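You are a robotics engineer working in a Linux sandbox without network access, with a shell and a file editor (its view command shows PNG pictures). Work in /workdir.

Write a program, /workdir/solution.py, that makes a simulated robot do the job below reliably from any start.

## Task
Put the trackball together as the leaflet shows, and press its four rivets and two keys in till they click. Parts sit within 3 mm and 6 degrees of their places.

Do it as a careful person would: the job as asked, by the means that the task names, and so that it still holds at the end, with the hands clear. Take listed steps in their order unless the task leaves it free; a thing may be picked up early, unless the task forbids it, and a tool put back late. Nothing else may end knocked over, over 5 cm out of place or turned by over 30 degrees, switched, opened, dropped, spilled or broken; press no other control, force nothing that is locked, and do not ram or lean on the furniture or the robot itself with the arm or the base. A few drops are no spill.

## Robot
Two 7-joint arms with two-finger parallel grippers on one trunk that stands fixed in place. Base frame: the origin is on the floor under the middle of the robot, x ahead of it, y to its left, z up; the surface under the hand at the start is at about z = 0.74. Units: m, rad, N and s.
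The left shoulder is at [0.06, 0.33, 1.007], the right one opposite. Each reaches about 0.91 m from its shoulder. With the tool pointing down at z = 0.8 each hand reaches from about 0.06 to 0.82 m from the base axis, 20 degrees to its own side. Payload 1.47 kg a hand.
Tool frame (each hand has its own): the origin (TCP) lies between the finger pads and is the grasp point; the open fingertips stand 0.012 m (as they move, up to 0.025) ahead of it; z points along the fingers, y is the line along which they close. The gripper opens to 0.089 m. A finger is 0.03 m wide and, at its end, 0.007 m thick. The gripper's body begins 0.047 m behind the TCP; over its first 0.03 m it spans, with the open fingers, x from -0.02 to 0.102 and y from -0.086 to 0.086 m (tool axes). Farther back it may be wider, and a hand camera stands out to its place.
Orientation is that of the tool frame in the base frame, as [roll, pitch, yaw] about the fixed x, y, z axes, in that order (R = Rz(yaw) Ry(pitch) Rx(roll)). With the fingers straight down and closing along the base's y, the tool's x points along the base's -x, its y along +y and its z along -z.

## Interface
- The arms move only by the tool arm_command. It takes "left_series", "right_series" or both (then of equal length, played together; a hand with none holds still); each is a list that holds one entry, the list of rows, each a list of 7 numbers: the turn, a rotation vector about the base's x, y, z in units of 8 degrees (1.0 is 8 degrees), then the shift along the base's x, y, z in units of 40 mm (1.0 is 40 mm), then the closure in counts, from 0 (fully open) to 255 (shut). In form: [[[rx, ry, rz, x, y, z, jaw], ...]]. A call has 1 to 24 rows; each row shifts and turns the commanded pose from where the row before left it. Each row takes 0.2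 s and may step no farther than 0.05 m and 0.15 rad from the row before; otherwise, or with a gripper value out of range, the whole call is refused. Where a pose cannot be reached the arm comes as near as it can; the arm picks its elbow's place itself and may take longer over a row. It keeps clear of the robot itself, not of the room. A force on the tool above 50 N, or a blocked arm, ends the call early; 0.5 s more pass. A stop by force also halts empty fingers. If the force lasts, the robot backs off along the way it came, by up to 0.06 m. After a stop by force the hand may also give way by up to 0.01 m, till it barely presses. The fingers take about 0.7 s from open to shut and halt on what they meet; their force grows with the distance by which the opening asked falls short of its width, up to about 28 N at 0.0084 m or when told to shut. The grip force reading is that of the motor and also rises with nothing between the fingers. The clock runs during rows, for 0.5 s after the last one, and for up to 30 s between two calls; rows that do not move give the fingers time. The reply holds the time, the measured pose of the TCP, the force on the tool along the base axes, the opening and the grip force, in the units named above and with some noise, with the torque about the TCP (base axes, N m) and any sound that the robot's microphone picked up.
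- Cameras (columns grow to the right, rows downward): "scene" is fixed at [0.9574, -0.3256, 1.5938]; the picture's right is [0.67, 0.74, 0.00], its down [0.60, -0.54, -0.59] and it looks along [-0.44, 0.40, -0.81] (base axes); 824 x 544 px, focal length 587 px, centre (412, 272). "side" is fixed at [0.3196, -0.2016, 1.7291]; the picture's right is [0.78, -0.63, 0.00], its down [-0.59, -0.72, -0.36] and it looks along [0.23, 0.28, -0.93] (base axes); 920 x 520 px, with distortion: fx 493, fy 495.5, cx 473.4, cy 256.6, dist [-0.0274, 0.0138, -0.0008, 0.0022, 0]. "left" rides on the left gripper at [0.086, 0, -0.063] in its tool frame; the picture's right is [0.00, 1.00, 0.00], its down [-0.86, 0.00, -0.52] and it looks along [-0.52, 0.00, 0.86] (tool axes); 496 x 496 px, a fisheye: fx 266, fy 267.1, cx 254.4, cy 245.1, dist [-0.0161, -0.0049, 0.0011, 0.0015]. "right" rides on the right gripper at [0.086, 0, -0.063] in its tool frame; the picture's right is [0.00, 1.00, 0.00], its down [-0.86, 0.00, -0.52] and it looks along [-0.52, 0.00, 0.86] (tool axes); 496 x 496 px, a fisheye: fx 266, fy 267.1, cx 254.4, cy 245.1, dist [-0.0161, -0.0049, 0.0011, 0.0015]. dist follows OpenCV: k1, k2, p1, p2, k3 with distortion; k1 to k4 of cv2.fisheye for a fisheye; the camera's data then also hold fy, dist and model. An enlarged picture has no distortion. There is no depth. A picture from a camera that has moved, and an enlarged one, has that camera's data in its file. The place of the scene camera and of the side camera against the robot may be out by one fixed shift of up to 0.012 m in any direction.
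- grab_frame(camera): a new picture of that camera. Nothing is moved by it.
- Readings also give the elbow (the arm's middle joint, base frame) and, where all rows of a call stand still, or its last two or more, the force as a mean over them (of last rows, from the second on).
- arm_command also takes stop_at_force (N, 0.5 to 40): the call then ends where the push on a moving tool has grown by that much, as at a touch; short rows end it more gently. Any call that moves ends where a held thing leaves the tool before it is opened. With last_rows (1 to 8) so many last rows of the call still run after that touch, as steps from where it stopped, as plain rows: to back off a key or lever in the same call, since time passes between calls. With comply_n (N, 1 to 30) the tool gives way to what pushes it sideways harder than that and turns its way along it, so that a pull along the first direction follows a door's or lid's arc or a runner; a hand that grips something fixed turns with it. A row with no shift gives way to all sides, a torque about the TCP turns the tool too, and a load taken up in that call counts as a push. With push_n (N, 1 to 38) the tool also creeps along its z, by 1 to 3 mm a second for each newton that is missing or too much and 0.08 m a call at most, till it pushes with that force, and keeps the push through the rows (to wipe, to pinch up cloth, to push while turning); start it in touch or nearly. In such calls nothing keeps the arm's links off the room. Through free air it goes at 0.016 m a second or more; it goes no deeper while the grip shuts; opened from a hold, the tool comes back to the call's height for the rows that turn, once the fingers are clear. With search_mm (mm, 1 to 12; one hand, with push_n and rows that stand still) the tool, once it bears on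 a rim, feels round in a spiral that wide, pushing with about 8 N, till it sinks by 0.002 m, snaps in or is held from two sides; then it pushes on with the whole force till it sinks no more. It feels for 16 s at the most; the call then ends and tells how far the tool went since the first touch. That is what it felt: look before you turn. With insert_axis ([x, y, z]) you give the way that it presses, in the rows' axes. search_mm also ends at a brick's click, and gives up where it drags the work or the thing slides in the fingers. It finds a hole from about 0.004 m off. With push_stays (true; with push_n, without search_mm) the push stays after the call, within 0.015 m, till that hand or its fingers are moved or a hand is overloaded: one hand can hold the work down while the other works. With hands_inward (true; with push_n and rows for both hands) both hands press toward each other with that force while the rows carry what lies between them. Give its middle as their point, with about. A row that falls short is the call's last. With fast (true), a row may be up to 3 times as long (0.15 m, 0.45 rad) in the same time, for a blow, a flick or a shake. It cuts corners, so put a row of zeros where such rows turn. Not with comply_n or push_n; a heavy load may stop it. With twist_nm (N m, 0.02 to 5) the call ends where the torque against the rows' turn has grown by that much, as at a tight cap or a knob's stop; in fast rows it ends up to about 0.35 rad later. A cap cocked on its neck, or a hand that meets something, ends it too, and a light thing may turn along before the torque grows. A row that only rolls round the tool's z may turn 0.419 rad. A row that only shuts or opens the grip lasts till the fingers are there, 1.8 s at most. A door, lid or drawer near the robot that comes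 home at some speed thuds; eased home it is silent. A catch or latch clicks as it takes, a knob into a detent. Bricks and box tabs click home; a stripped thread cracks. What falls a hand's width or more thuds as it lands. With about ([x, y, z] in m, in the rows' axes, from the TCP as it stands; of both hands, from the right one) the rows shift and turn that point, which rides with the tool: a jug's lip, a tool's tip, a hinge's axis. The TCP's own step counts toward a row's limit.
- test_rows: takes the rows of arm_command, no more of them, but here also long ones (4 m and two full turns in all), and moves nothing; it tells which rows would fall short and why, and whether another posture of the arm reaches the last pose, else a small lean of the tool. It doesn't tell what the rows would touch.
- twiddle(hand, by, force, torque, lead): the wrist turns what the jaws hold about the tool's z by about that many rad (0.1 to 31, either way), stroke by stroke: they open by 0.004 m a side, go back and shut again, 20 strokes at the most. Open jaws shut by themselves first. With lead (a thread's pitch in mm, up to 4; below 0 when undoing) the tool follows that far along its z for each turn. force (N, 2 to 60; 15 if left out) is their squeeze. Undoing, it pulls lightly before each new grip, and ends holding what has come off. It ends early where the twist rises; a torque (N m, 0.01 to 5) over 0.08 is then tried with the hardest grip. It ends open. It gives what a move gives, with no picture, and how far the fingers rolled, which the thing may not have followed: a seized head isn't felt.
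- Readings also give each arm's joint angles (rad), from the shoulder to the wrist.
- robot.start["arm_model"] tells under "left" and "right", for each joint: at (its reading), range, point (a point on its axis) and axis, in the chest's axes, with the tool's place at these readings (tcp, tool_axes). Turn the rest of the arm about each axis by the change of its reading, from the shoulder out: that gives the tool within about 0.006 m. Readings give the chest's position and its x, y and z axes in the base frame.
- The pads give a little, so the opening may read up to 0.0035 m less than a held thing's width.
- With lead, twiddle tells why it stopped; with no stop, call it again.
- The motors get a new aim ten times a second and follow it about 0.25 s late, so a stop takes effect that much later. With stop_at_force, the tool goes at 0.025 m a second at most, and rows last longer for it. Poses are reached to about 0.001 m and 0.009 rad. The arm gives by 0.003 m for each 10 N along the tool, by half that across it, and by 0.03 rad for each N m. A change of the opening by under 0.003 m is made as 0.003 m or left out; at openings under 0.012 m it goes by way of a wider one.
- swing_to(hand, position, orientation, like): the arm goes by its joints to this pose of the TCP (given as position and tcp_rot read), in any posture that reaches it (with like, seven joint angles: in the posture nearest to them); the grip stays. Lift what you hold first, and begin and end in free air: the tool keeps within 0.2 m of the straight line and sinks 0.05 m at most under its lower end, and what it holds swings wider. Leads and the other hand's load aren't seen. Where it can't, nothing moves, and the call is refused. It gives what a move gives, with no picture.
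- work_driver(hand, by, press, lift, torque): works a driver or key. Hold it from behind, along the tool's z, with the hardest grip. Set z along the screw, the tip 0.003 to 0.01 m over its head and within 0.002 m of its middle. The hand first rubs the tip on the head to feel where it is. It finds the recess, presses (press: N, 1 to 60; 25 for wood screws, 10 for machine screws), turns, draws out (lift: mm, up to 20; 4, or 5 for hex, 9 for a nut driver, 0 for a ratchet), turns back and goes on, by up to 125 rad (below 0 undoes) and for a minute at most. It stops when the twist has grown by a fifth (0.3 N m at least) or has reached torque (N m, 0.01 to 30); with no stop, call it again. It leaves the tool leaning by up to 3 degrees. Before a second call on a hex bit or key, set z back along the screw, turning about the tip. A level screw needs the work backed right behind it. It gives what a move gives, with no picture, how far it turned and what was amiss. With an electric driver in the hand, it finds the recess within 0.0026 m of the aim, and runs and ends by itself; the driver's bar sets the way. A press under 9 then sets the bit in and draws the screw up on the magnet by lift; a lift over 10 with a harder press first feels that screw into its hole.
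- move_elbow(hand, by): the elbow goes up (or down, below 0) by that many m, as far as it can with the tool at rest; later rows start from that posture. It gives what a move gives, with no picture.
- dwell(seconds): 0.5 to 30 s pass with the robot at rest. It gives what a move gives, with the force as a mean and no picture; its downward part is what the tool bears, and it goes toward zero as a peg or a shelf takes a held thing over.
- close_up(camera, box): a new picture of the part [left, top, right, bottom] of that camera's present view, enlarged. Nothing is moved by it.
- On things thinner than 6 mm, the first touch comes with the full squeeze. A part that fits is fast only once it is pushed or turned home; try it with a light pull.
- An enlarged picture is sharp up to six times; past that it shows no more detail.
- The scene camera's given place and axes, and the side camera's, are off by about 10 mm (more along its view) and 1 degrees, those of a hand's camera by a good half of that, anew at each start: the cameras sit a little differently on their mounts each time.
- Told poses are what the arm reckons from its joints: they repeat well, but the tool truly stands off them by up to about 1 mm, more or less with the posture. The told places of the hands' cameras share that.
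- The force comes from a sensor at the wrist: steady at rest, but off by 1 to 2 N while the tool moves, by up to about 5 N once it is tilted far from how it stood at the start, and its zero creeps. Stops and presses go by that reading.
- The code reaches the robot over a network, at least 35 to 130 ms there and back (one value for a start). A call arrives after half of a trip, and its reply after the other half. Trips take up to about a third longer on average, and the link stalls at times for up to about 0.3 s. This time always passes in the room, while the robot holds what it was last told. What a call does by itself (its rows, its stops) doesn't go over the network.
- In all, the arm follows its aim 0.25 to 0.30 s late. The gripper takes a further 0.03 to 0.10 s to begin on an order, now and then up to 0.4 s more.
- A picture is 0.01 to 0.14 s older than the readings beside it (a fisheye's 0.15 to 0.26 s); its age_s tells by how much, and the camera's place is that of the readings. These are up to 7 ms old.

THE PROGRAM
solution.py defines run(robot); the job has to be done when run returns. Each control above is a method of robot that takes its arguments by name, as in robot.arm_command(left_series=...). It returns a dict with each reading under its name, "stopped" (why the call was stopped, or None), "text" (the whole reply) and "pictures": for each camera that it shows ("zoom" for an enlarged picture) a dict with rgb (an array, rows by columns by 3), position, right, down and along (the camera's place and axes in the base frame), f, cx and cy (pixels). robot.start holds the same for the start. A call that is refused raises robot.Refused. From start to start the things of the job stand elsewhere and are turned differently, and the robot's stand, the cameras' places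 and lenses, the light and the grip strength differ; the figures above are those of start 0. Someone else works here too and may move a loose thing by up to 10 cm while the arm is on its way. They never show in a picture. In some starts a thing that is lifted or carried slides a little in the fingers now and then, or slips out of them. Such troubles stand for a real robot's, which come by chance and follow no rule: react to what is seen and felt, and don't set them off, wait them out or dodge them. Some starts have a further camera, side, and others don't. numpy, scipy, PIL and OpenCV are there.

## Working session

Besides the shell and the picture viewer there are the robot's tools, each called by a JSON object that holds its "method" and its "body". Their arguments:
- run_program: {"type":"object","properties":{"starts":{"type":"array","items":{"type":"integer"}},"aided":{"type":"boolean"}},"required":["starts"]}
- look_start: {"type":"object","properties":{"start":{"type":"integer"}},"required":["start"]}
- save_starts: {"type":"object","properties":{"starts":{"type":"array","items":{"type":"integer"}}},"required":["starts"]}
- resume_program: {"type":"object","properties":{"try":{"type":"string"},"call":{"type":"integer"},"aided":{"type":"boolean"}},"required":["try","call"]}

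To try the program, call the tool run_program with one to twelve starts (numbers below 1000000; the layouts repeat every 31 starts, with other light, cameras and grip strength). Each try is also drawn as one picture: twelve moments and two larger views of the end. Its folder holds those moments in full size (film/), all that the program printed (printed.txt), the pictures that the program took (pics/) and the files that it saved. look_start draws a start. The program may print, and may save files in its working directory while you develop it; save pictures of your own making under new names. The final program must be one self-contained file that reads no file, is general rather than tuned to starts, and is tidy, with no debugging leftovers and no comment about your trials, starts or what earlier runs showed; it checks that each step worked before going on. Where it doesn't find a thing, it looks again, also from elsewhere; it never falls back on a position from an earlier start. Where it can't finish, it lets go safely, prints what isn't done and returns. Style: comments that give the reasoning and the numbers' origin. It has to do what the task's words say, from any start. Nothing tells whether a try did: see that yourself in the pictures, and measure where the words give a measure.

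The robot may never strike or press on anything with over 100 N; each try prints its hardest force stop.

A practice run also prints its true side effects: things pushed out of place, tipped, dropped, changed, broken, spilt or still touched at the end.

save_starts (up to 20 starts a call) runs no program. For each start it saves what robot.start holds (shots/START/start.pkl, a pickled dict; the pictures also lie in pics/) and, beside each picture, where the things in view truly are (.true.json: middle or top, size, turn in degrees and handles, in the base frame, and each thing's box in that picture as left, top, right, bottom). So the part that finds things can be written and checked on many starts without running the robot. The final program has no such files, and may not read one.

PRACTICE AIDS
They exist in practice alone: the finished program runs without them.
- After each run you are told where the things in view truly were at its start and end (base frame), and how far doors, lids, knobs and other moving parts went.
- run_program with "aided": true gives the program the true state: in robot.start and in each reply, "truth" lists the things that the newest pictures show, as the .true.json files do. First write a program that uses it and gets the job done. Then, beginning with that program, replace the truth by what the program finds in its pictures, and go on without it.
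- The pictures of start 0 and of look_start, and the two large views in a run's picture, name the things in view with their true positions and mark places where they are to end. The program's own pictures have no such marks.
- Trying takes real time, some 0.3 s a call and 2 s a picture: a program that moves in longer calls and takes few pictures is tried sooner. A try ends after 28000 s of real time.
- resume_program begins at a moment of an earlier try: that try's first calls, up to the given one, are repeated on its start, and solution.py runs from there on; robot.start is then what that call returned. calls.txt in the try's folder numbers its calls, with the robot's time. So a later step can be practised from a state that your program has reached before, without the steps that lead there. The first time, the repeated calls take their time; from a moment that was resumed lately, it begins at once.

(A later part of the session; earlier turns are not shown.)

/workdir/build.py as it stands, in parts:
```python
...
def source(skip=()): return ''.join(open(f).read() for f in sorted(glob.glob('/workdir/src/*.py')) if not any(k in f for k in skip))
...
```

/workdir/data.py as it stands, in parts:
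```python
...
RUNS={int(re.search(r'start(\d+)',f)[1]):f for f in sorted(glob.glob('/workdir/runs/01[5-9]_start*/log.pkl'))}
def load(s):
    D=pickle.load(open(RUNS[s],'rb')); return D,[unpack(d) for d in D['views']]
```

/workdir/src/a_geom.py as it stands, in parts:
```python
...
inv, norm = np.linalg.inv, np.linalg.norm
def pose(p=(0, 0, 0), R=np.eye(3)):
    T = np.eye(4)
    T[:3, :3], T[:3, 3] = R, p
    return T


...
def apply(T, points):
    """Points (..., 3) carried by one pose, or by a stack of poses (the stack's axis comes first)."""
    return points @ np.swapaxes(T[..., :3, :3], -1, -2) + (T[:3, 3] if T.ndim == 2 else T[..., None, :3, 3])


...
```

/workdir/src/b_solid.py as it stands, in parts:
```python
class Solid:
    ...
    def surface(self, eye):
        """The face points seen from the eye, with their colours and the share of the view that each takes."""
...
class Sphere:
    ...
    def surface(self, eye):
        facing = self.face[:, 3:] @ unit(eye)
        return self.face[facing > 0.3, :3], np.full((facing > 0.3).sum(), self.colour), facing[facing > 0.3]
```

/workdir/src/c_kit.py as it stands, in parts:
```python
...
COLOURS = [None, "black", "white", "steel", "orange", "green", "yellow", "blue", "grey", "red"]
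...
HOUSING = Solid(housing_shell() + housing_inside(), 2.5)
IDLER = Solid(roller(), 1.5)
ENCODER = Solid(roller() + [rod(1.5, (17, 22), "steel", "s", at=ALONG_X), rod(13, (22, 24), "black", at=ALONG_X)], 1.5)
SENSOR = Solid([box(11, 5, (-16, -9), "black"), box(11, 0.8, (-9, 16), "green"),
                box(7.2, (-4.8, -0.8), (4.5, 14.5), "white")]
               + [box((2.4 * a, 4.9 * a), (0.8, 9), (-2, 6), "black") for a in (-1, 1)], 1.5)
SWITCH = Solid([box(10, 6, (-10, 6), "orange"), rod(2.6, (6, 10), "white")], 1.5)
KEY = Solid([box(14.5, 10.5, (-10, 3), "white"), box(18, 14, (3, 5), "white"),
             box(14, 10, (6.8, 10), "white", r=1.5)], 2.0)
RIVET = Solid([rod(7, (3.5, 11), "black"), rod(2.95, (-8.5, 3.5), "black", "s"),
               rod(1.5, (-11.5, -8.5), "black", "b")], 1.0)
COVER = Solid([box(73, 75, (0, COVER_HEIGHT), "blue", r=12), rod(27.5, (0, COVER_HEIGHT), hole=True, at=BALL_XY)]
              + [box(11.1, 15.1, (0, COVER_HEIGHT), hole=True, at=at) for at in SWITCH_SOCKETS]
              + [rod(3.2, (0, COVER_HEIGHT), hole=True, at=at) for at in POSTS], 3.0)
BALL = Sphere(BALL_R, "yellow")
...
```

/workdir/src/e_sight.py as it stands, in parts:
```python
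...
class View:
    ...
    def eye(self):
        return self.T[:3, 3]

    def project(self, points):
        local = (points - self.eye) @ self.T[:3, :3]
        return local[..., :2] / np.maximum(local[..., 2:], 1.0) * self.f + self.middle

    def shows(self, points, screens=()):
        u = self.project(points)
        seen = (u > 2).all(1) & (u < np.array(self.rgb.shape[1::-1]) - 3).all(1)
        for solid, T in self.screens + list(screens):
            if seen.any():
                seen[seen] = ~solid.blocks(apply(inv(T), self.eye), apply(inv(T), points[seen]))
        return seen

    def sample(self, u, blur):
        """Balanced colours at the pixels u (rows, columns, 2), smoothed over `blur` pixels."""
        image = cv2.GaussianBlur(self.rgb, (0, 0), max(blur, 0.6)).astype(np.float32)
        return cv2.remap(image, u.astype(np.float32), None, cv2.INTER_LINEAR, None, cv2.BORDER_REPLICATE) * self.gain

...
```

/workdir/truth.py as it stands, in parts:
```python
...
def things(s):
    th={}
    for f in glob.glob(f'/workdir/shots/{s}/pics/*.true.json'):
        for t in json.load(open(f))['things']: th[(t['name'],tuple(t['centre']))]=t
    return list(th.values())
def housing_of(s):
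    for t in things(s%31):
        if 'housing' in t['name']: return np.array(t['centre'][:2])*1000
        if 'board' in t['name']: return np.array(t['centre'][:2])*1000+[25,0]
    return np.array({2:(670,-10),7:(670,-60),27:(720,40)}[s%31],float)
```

```bash
cd /workdir && cat build.py mk.py dev.py r1.py data.py t6.py truth.py; head -80 summ.txt
```

```text
import glob,sys
def source(skip=()): return ''.join(open(f).read() for f in sorted(glob.glob('/workdir/src/*.py')) if not any(k in f for k in skip))
if __name__=='__main__': open('/workdir/solution.py','w').write(source())
# python3 mk.py extra.py  -> solution.py = sources + dev helpers + extra
import sys,build
open('/workdir/solution.py','w').write(build.source()+'\n'+open('/workdir/dev.py').read()+'\n'+open(sys.argv[1]).read())
# development helpers, appended to the sources
import pickle,time
np.set_printoptions(precision=2,suppress=True,linewidth=170)
def pack(v): return dict(rgb=v.rgb,T=v.T,told=v.told,f=v.f,cx=v.middle[0]+.5,cy=v.middle[1]+.5,gain=v.gain,screens=[(2*abs(s.prisms[0].T[1,3])-7,T) for s,T in v.screens[:1]])
def unpack(d):
    v=View(d,d['T'],d['gain'],[(finger_solid(round(g*2)/2),T) for g,T in d['screens']]); v.told=d['told']; return v
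def overlay(v,items,size=None,crop=None):
    im=(255*(v.rgb/255.)**.75).astype('u1'); k=1; o=np.zeros(2)
    if crop is not None:
        u=v.project(crop[0]); r=crop[1]*v.f/norm(crop[0]-v.eye); k=size/(2*r); o=u-r
        im=cv2.warpAffine(im,np.array([[k,0,-o[0]*k],[0,k,-o[1]*k]]),(size,size),flags=cv2.INTER_CUBIC)
    elif size: k=size/im.shape[1]; o=np.full(2,-.5+.5/k); im=cv2.resize(im,None,fx=k,fy=k,interpolation=cv2.INTER_AREA)
    for j,(s,T) in enumerate(items):
        P=apply(T,s.outline(apply(inv(T),v.eye))[0])
        for u in (v.project(P)-o)*k:
            if abs(u).max()<5000: cv2.circle(im,tuple(np.round(u*16).astype(int)),11,[(255,0,255),(0,255,255),(255,60,0)][j%3],-1,cv2.LINE_AA,4)
    return im
def sheet(ims,out,cols):
    ims=list(ims)
    while len(ims)%cols: ims.append(ims[0]*0)
    cv2.imwrite(out,np.vstack([np.hstack(ims[i:i+cols]) for i in range(0,len(ims),cols)])[...,::-1])
def resumed(robot,run):
    D=pickle.load(open(f'/workdir/runs/{run}/log.pkl','rb')); now=dict(robot.start)
    class Rb:
        start=D['start']
        def __getattr__(s,k): return getattr(robot,k)
    c=Cell(Rb()); c.hands[0].readings.update({k:v for k,v in now.items() if k!='pictures'})
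    for h,(b,m) in zip(c.hands,D['cal']): h.base,h.mount=b,m
    c.views=[unpack(d) for d in D['views']]
    return c
def run(robot):
    c=Cell(robot); L,R=c.hands; c.park(R); c.find_housing(); close=[]
    for h in c.hands:
        c.survey(h); c.park(h)
    print('time',L.readings['time_s'])
    pickle.dump(dict(views=[pack(v) for v in c.views],cal=[(h.base,h.mount) for h in c.hands],start={k:v for k,v in robot.start.items()}),open('log.pkl','wb'))
import glob,re
RUNS={int(re.search(r'start(\d+)',f)[1]):f for f in sorted(glob.glob('/workdir/runs/01[5-9]_start*/log.pkl'))}
def load(s):
    D=pickle.load(open(RUNS[s],'rb')); return D,[unpack(d) for d in D['views']]
# bootstrap: edge-only fits at the true places; collects colours
import build,sys,truth; exec(build.source()); exec(open('dev.py').read()); exec(open('data.py').read())
K={'encoder':ENCODER,'idler':IDLER,'sensor':SENSOR,'switch':SWITCH,'key':KEY,'rivet':RIVET,'ball':BALL,'cover':COVER}
def upright(up): return pose(R=Rotation.align_vectors([Z],[unit(np.array(up,float))])[0].as_matrix())
lat=[u for u in itertools.product((-1,-.4,0,.4,1),repeat=3) if max(map(abs,u))==1]
out={}; ims=[]
for s in sorted(RUNS):
    D,V=load(s); H=np.r_[truth.housing_of(s),750]; out[s]=[]
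    for t in truth.things(s):
        k=[k for k in K if k in t['name']]
        if not k: continue
        k=k[0]; c=np.array(t['centre'])*1000-H; S=K[k]
        ups={'encoder':[(a,0,1) for a in np.arange(-.6,.61,.15)],'idler':[(a,0,1) for a in np.arange(0,.7,.15)],'rivet':[(np.sin(a),0,np.cos(a)) for a in np.radians(range(0,181,15))],'ball':[Z],'cover':[Z]}.get(k) or [u for u in lat if abs(angle(np.array(u,float),Z)-t['tilt'])<16]
        off={'encoder':(3.5,0,0),'sensor':(0,2,0),'cover':(0,0,16.5)}.get(k,(0,0,0))
        P=np.array([shift(z=c[2])@turn(Z,a)@upright(u)@shift(*-np.array(off)) for u in ups for a in range(0,360,4 if k=='cover' else 10)])
        vs=[v for v in V if v.shows(square(c,20)).all()]; vs=sorted(vs,key=lambda v:norm(v.eye-c))[:4]
        P,sc=search(S,P,vs,c,1.5,.7,False); T=fit(S,P[0],vs,(2.5,2,1.5,1.2))
        out[s].append((k,T)); sup=np.mean([support(S,T,v,.7)[0] for v in vs])
        if s in (4,5,8): ims.append(overlay(vs[0],[(S,T)],160,(c,S.radius*1.1)))
        if norm(apply(T,np.array(off,float))-c)>2 or sup<.55: print(s,k,c,apply(T,np.array(off,float))-c,round(sup,2),len(vs))
pickle.dump(out,open('boot.pkl','wb')); sheet(ims,'v/m0.png',9)
import json,glob,pickle,numpy as np
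def things(s):
    th={}
    for f in glob.glob(f'/workdir/shots/{s}/pics/*.true.json'):
        for t in json.load(open(f))['things']: th[(t['name'],tuple(t['centre']))]=t
    return list(th.values())
def housing_of(s):
    for t in things(s%31):
        if 'housing' in t['name']: return np.array(t['centre'][:2])*1000
        if 'board' in t['name']: return np.array(t['centre'][:2])*1000+[25,0]
    return np.array({2:(670,-10),7:(670,-60),27:(720,40)}[s%31],float)
== start 0 ['scene', 'right', 'left', 'side'] [0.4598, 0.2725, 1.0067] [0.3715, -0.1234, 1.0696] 16
    click key [0.528, -0.365, 0.75] [0.036, 0.028, 0.02] 11.0 0 [0.74, 0.76] 
    click key [0.602, -0.338, 0.757] [0.036, 0.028, 0.02] -139.0 24 [0.738, 0.775] 
    click switch [0.408, -0.046, 0.75] [0.02, 0.012, 0.02] 105.0 0 [0.74, 0.76] 
    click switch [0.765, 0.273, 0.75] [0.02, 0.012, 0.02] -31.0 0 [0.74, 0.76] 
    encoder roller [0.496, 0.08, 0.76] [0.041, 0.026, 0.026] 46.0 7 [0.745, 0.776] 
    encoder roller [0.609, 0.23, 0.76] [0.041, 0.026, 0.026] 129.0 7 [0.745, 0.776] 
    idler roller [0.402, 0.176, 0.748] [0.034, 0.016, 0.016] -35.0 112 [0.738, 0.758] 
    optical sensor [0.488, 0.296, 0.766] [0.022, 0.014, 0.032] -100.0 0 [0.75, 0.782] 
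    optical sensor [0.552, 0.308, 0.766] [0.022, 0.014, 0.032] 116.0 0 [0.75, 0.782] 
    push rivet [0.483, -0.363, 0.745] [0.014, 0.014, 0.023] -111.0 73 [0.734, 0.757] 
    push rivet [0.504, -0.278, 0.757] [0.014, 0.014, 0.023] -119.0 90 [0.749, 0.765] 
    push rivet [0.505, -0.12, 0.757] [0.014, 0.014, 0.023] -86.0 90 [0.749, 0.765] 
    push rivet [0.517, -0.325, 0.757] [0.014, 0.014, 0.023] -52.0 90 [0.749, 0.765] 
    trackball cover [0.639, -0.18, 0.766] [0.15, 0.146, 0.033] 6.0 0 [0.75, 0.783] 
    trackball housing [0.62, -0.01, 0.777] [0.15, 0.146, 0.054] -90.0 0 [0.75, 0.804] 
    yellow ball [0.628, 0.115, 0.779] [0.057, 0.057, 0.057] 12.0 0 [0.75, 0.807] 
== start 1 ['scene', 'right', 'left', 'side'] [0.3567, 0.1619, 1.091] [0.4278, -0.1771, 1.0775] 16
    click key [0.504, -0.282, 0.76] [0.036, 0.028, 0.02] 141.0 0 [0.75, 0.77] 
    click key [0.664, -0.146, 0.76] [0.036, 0.028, 0.02] -121.0 0 [0.75, 0.77] 
    click switch [0.551, 0.299, 0.76] [0.02, 0.012, 0.02] -150.0 0 [0.75, 0.77] 
    click switch [0.722, -0.007, 0.76] [0.02, 0.012, 0.02] -18.0 0 [0.75, 0.77] 
    encoder roller [0.475, 0.231, 0.76] [0.041, 0.026, 0.026] 77.0 7 [0.745, 0.776] 
    encoder roller [0.773, 0.248, 0.75] [0.041, 0.026, 0.026] 98.0 7 [0.735, 0.766] 
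    idler roller [0.557, 0.091, 0.758] [0.034, 0.016, 0.016] -6.0 0 [0.75, 0.766] 
    optical sensor [0.733, 0.032, 0.766] [0.022, 0.014, 0.032] 12.0 0 [0.75, 0.782] 
    optical sensor [0.738, -0.046, 0.766] [0.022, 0.014, 0.032] -91.0 0 [0.75, 0.782] 
    push rivet [0.509, -0.144, 0.757] [0.014, 0.014, 0.023] 113.0 90 [0.75, 0.764] 
    push rivet [0.521, -0.359, 0.745] [0.014, 0.014, 0.023] 81.0 73 [0.734, 0.757] 
    push rivet [0.58, -0.177, 0.757] [0.014, 0.014, 0.023] -120.0 90 [0.75, 0.764] 
    push rivet [0.602, -0.124, 0.757] [0.014, 0.014, 0.023] -11.0 90 [0.75, 0.764] 
    trackball cover [0.667, -0.317, 0.766] [0.15, 0.146, 0.033] -56.0 0 [0.75, 0.783] 
    trackball housing [0.62, -0.01, 0.777] [0.15, 0.146, 0.054] -90.0 0 [0.75, 0.804] 
    yellow ball [0.499, -0.075, 0.779] [0.057, 0.057, 0.057] -82.0 0 [0.75, 0.807] 
== start 2 ['scene', 'right', 'left', 'side'] [0.3799, 0.0948, 1.0959] [0.3781, -0.2665, 1.0723] 15
    click key [0.529, -0.154, 0.76] [0.036, 0.028, 0.02] -177.0 0 [0.75, 0.77] 
    click key [0.535, -0.25, 0.76] [0.036, 0.028, 0.02] -90.0 0 [0.75, 0.77] 
    click switch [0.506, -0.079, 0.76] [0.02, 0.012, 0.02] 173.0 0 [0.75, 0.77] 
    click switch [0.628, 0.249, 0.76] [0.02, 0.012, 0.02] -36.0 0 [0.75, 0.77] 
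    encoder roller [0.556, 0.131, 0.76] [0.041, 0.026, 0.026] -137.0 7 [0.745, 0.776] 
    encoder roller [0.622, 0.11, 0.761] [0.041, 0.026, 0.026] 123.0 57 [0.741, 0.781] 
    idler roller [0.474, 0.076, 0.748] [0.034, 0.016, 0.016] 69.0 0 [0.74, 0.756] 
    optical sensor [0.549, 0.22, 0.766] [0.022, 0.014, 0.032] 97.0 0 [0.75, 0.782] 
    optical sensor [0.551, 0.285, 0.766] [0.022, 0.014, 0.032] -175.0 0 [0.75, 0.782] 
    push rivet [0.529, -0.295, 0.757] [0.014, 0.014, 0.023] 31.0 90 [0.749, 0.765] 
    push rivet [0.566, -0.366, 0.746] [0.014, 0.014, 0.023] 38.0 72 [0.735, 0.756] 
    push rivet [0.608, -0.327, 0.757] [0.014, 0.014, 0.023] 72.0 90 [0.749, 0.765] 
    push rivet [0.636, -0.356, 0.746] [0.014, 0.014, 0.023] 34.0 72 [0.735, 0.756] 
    trackball cover [0.717, -0.213, 0.766] [0.15, 0.146, 0.033] 79.0 0 [0.75, 0.783] 
    yellow ball [0.544, -0.01, 0.779] [0.057, 0.057, 0.057] 176.0 0 [0.75, 0.807] 
== start 3 ['scene', 'right', 'left', 'side'] [0.4399, 0.3026, 0.9959] [0.4613, -0.0337, 1.0086] 16
    click key [0.51, -0.244, 0.755] [0.036, 0.028, 0.02] 134.0 19 [0.739, 0.772] 
    click key [0.51, -0.13, 0.76] [0.036, 0.028, 0.02] -126.0 0 [0.75, 0.77] 
    click switch [0.576, 0.261, 0.76] [0.02, 0.012, 0.02] -72.0 0 [0.75, 0.77] 
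    click switch [0.738, 0.285, 0.76] [0.02, 0.012, 0.02] -140.0 0 [0.75, 0.77] 
    encoder roller [0.462, 0.417, 0.755] [0.041, 0.026, 0.026] -42.0 22 [0.735, 0.774] 
    encoder roller [0.551, 0.351, 0.76] [0.041, 0.026, 0.026] -161.0 7 [0.745, 0.776] 
    idler roller [0.405, 0.073, 0.748] [0.034, 0.016, 0.016] -47.0 130 [0.737, 0.759] 
    optical sensor [0.454, 0.058, 0.766] [0.022, 0.014, 0.032] -10.0 0 [0.75, 0.782] 
    optical sensor [0.464, 0.322, 0.766] [0.022, 0.014, 0.032] -133.0 0 [0.75, 0.782] 
    push rivet [0.489, -0.182, 0.757] [0.014, 0.014, 0.023] -61.0 90 [0.749, 0.765] 
    push rivet [0.495, -0.022, 0.757] [0.014, 0.014, 0.023] -54.0 90 [0.749, 0.765] 
    push rivet [0.577, -0.028, 0.757] [0.014, 0.014, 0.023] 53.0 90 [0.749, 0.765] 
    push rivet [0.67, -0.009, 0.757] [0.014, 0.014, 0.023] 74.0 90 [0.749, 0.765] 
    trackball cover [0.657, -0.166, 0.766] [0.15, 0.146, 0.033] 67.0 0 [0.75, 0.783] 
    trackball housing [0.62, 0.09, 0.777] [0.15, 0.146, 0.054] -90.0 0 [0.75, 0.804] 
    yellow ball [0.496, 0.212, 0.779] [0.057, 0.057, 0.057] -61.0 0 [0.75, 0.807] 
== start 4 ['scene', 'right', 'left', 'side'] [0.4318, 0.1666, 1.0732] [0.3996, -0.2334, 1.047] 16
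    click key [0.535, -0.23, 0.76] [0.036, 0.028, 0.02] -90.0 0 [0.75, 0.77] 
    click key [0.647, -0.4, 0.753] [0.036, 0.028, 0.02] -38.0 22 [0.739, 0.768] 
    click switch [0.804, 0.144, 0.755] [0.02, 0.012, 0.02] 143.0 38 [0.74, 0.77] 
    click switch [0.821, 0.204, 0.75] [0.02, 0.012, 0.02] 9.0 0 [0.74, 0.76] 
    encoder roller [0.605, 0.323, 0.751] [0.041, 0.026, 0.026] 114.0 105 [0.732, 0.769] 
    encoder roller [0.654, 0.233, 0.76] [0.041, 0.026, 0.026] 80.0 7 [0.745, 0.776] 
    idler roller [0.632, 0.064, 0.76] [0.034, 0.016, 0.016] 128.0 31 [0.747, 0.774] 
    optical sensor [0.474, 0.094, 0.747] [0.022, 0.014, 0.032] -130.0 75 [0.736, 0.758] 
    optical sensor [0.768, 0.11, 0.766] [0.022, 0.014, 0.032] -88.0 0 [0.75, 0.782] 
    push rivet [0.541, -0.177, 0.757] [0.014, 0.014, 0.023] -63.0 90 [0.749, 0.765] 
    push rivet [0.567, -0.265, 0.757] [0.014, 0.014, 0.023] -91.0 90 [0.749, 0.765] 
    push rivet [0.594, -0.39, 0.751] [0.014, 0.014, 0.023] -86.0 180 [0.74, 0.763] 
```

View /workdir/start0/pics/000_scene.png

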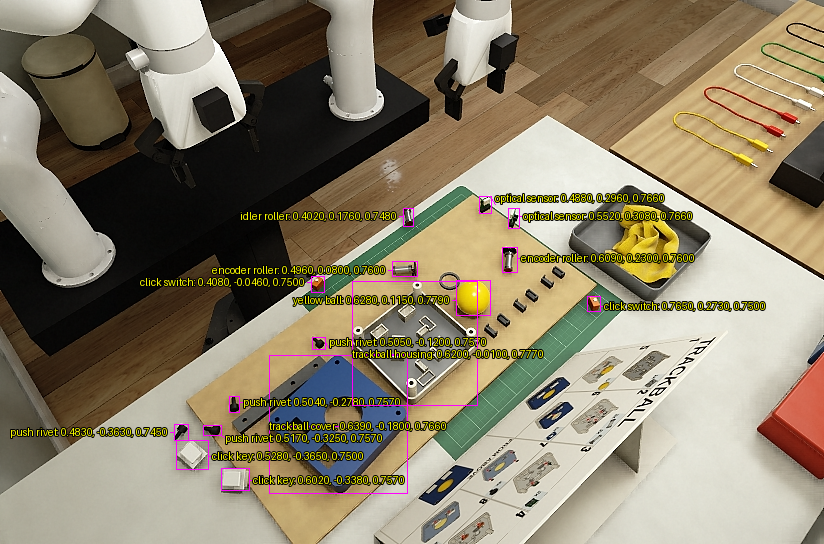

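```bash
cd /workdir && ls runs runs/011_start0 && tail -5 runs/011_start0/calls.txt && cat r2.py && python3 - <<'E'
import pickle,numpy as np
b=pickle.load(open('boot.pkl','rb'))
print(b.keys())
E
awk '/^==/{s=$3} /sensor|switch|key/{print s,$1,$2,$(NF-2)}' summ.txt | awk '$4!=0' | tr '\n' ';'; echo; awk '/^==/{s=$3} /rivet/{print $(NF-2)}' summ.txt | sort -n | uniq -c | tr '\n' ';'
```

```text
runs:
003_start5
004_start5
005_start5
006_start14
007_start14
008_start14
009_start29
009_start6
010_start0
011_start0
012_start0
013_start0
014_start0
015_start22
015_start4
015_start5
015_start6
016_start1
016_start10
016_start11
016_start12
016_start13
016_start2
016_start22
016_start3
016_start5
016_start7
016_start8
016_start9

runs/011_start0:
calls.txt
film
film.png
log.pkl
pics
printed.txt
solution.py
86 72.5 s arm_command
87 73.3 s arm_command
88 74.1 s arm_command
89 74.9 s arm_command
90 76.7 s arm_command
def run(robot):
    c=resumed(robot,'011_start0'); h=c.hands[0]; np.set_printoptions(precision=3)
    T0=h.tool
    for k in range(14): h.move(shift(x=.15)@h.tool); print('tiny',gap_between(T0,h.tool)[:3],h.joints)
    for opening,pitch,roll in ((20,0,0),(20,20,0),(20,45,0),(20,-25,0),(0,0,0),(60,0,0),(20,0,30)):
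        h.move(shift(z=20)@h.tool); h.set_opening(opening)
        R=turn(Z,20)@turn(X,180)@turn(Y,pitch)@turn(X,roll); g=h.gap
        P=apply(R,finger_solid(g).edge[:,:3]); low=P[P[:,2].argmin()]
        T=shift(*(np.array([-120,-30,0])-low*[pitch!=0,pitch!=0,1]))@R
        c.go(h,shift(z=40)@T) if opening==20 and pitch==0 and roll==0 else None
        h.move(shift(z=30)@T); h.move(shift(z=4)@T); h.settle(); f0=np.array(h.readings['left_ft_force'])
        r=h.move(shift(z=-5)@T,speed=3,stop_at_force=3); h.settle(); f=np.array(h.readings['left_ft_force'])-f0
        print(opening,pitch,roll,round(g,1),'lowest',apply(h.tool,finger_solid(g).edge[:,:3])[:,2].min().round(2),f,r['stopped'])
    print(r['text'])
dict_keys([1, 2, 3, 4, 5, 6, 7, 8, 9, 10, 11, 12, 13, 22])
0 click key 24;3 click key 19;4 click key 22;4 click switch 38;4 optical sensor 75;5 click key 76;5 click key 76;8 optical sensor 90;10 click switch 90;11 click key 26;14 click switch 90;15 optical sensor 90;17 click switch 40;17 optical sensor 75;18 optical sensor 75;18 optical sensor 90;23 click key 76;23 click switch 90;23 optical sensor 90;26 click switch 90;26 optical sensor 90;27 optical sensor 90;30 click switch 90;30 click switch 90;
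      4 0;     12 72;     15 73;     88 90;      1 110;      4 180;
```

```bash
cd /workdir && cat > t7.py <<'E'
import build,sys,truth; exec(build.source()); exec(open('dev.py').read()); exec(open('data.py').read())
K={'encoder':ENCODER,'idler':IDLER,'sensor':SENSOR,'switch':SWITCH,'key':KEY,'rivet':RIVET,'ball':BALL,'cover':COVER}
boot=pickle.load(open('boot.pkl','rb')); C={c:[] for c in COLOURS[1:]+['board','mat','table']}
G=np.array([(x,y,0) for x in range(-165,120,10) for y in range(-310,315,10)],float)
for s in sorted(RUNS):
    D,V=load(s); H=np.r_[truth.housing_of(s),750]; line=''
    items=[(k,T) for k,T in boot[s] if k!='ball']
    for t in truth.things(s):
        if t['name']=='yellow ball': items.append(('ball',pose(np.array(t['centre'])*1000-H)))
    scr=[(K[k],T) for k,T in items]+[(HOUSING,np.eye(4))]
    for v in V:
        P=G[v.shows(G)]; c=v.sample(v.project(P)[None],1.5)[0]; m=np.median(c,0); line+=str(m.round().astype(int))
        v.gain=(np.array([190,160,110])/m).astype('f4'); C['board'].append(c[::10]*v.gain)
        for nm,P in (('mat',np.array([(-195,y,-10) for y in range(0,300,10)],float)),('table',np.array([(x,-400,-10) for x in range(-200,100,10)],float))):
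            P=P[v.shows(P,scr)]
            if len(P): C[nm].append(v.sample(v.project(P)[None],1)[0])
        for k,T in items:
            p,col,f=K[k].surface(apply(inv(T),v.eye)); p=apply(T,p); ok=v.shows(p,[x for x in scr if x[1] is not T])
            if ok.sum()<10 or norm(v.eye-T[:3,3])>520: continue
            i=np.random.choice(np.nonzero(ok)[0],40,p=f[ok]/f[ok].sum()); c=v.sample(v.project(p[i])[None],.6)[0]
            for j in set(col[i]): C[COLOURS[j]].append(c[col[i]==j])
    print(s,line)
ims=[]
for n,c in C.items():
    if not c: continue
    c=np.vstack(c)+3; l=np.log(c); a=l[:,0]-l[:,1]; b=l[:,1]-l[:,2]; L=np.log(c.mean(1)/153)
    print(n,len(c),'L',np.percentile(L,[10,25,50,75,90]),'r-g',np.percentile(a,[10,25,50,75,90]),'g-b',np.percentile(b,[10,25,50,75,90]))
E
python3 t7.py
```

```text
1 [203 177 127][195 168 118][197 170 121][216 189 134][185 149 103][184 149 103][174 144  99][201 161 107]
2 [178 152 117][191 164 122][185 159 115][200 175 122][192 158 119][203 166 125][191 157 123][191 155 114]
3 [188 155 105][182 150 101][179 148 100][193 162 107][193 164 119][181 151 111][174 147 109][174 145 104]
4 [190 167 127][187 162 124][201 174 128][208 183 131][150 130 100][159 135 107][146 125 101][160 135 103]
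5 [171 140 106][178 146 106][197 162 114][188 157 108][168 148 116][174 149 119][169 146 121][158 135 106]
6 [183 155 111][188 159 112][187 160 111][193 166 115][175 149 110][161 139 102][169 147 109][175 149 107]
7 [197 167 119][188 158 115][201 169 121][227 194 135][152 122  90][152 121  88][144 116  87][160 127  92]
8 [204 174 129][205 174 130][205 174 128][206 177 125][156 137 103][159 139 105][160 140 110][164 142 106]
9 [198 168 125][184 156 115][191 162 116][209 181 126][186 159 122][200 169 131][190 161 129][179 150 115]
10 [176 150 110][169 143 107][185 157 112][182 156 107][136 121  93][160 140 113][161 142 118][160 139 109]
11 [206 181 136][188 163 123][180 156 117][180 159 114][181 151 110][195 160 117][193 160 122][195 160 117]
12 [202 172 122][173 145 103][205 173 122][215 185 128][170 146 109][190 161 118][172 148 109][181 151 109]
13 [173 144  99][161 131  92][181 147 100][192 160 105][162 137 100][150 123  89][135 110  84][155 127  90]
22 [197 165 123][197 167 123][190 161 117][233 199 140][190 162 123][175 147 113][182 154 123][195 163 123]
black 13947 L [-2.54 -2.09 -1.63 -1.15 -0.82] r-g [0.04 0.07 0.12 0.23 0.34] g-b [0.13 0.18 0.26 0.44 0.62]
white 6191 L [-0.28  0.08  0.3   0.38  0.43] r-g [0.02 0.03 0.05 0.07 0.13] g-b [0.1  0.12 0.15 0.21 0.27]
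steel 5482 L [-0.9  -0.61 -0.36 -0.02  0.31] r-g [0.01 0.03 0.05 0.11 0.19] g-b [0.06 0.1  0.15 0.26 0.42]
orange 4400 L [-1.1  -0.8  -0.29 -0.09  0.01] r-g [0.41 0.5  0.61 0.82 1.01] g-b [0.61 0.78 1.15 1.62 1.95]
green 1858 L [-2.4  -1.9  -1.28 -0.59 -0.25] r-g [-1.01 -0.73 -0.43 -0.19 -0.03] g-b [0.34 0.49 0.75 1.04 1.22]
yellow 3480 L [-0.39 -0.22 -0.09 -0.01  0.06] r-g [0.13 0.15 0.17 0.22 0.27] g-b [1.76 2.39 2.8  3.05 3.24]
red 402 L [-2.08 -1.62 -1.22 -0.97 -0.83] r-g [0.5  0.77 1.12 1.59 1.82] g-b [0.27 0.42 0.59 0.73 0.86]
board 17765 L [-0.65 -0.28  0.01  0.11  0.18] r-g [-0.01  0.07  0.16  0.18  0.21] g-b [-0.05  0.2   0.4   0.45  0.5 ]
mat 2743 L [-0.55 -0.43 -0.33 -0.24 -0.18] r-g [-0.42 -0.38 -0.32 -0.27 -0.24] g-b [0.26 0.28 0.32 0.35 0.38]
table 1355 L [0.16 0.19 0.22 0.25 0.28] r-g [0.02 0.03 0.04 0.05 0.05] g-b [0.13 0.15 0.16 0.19 0.22]
```

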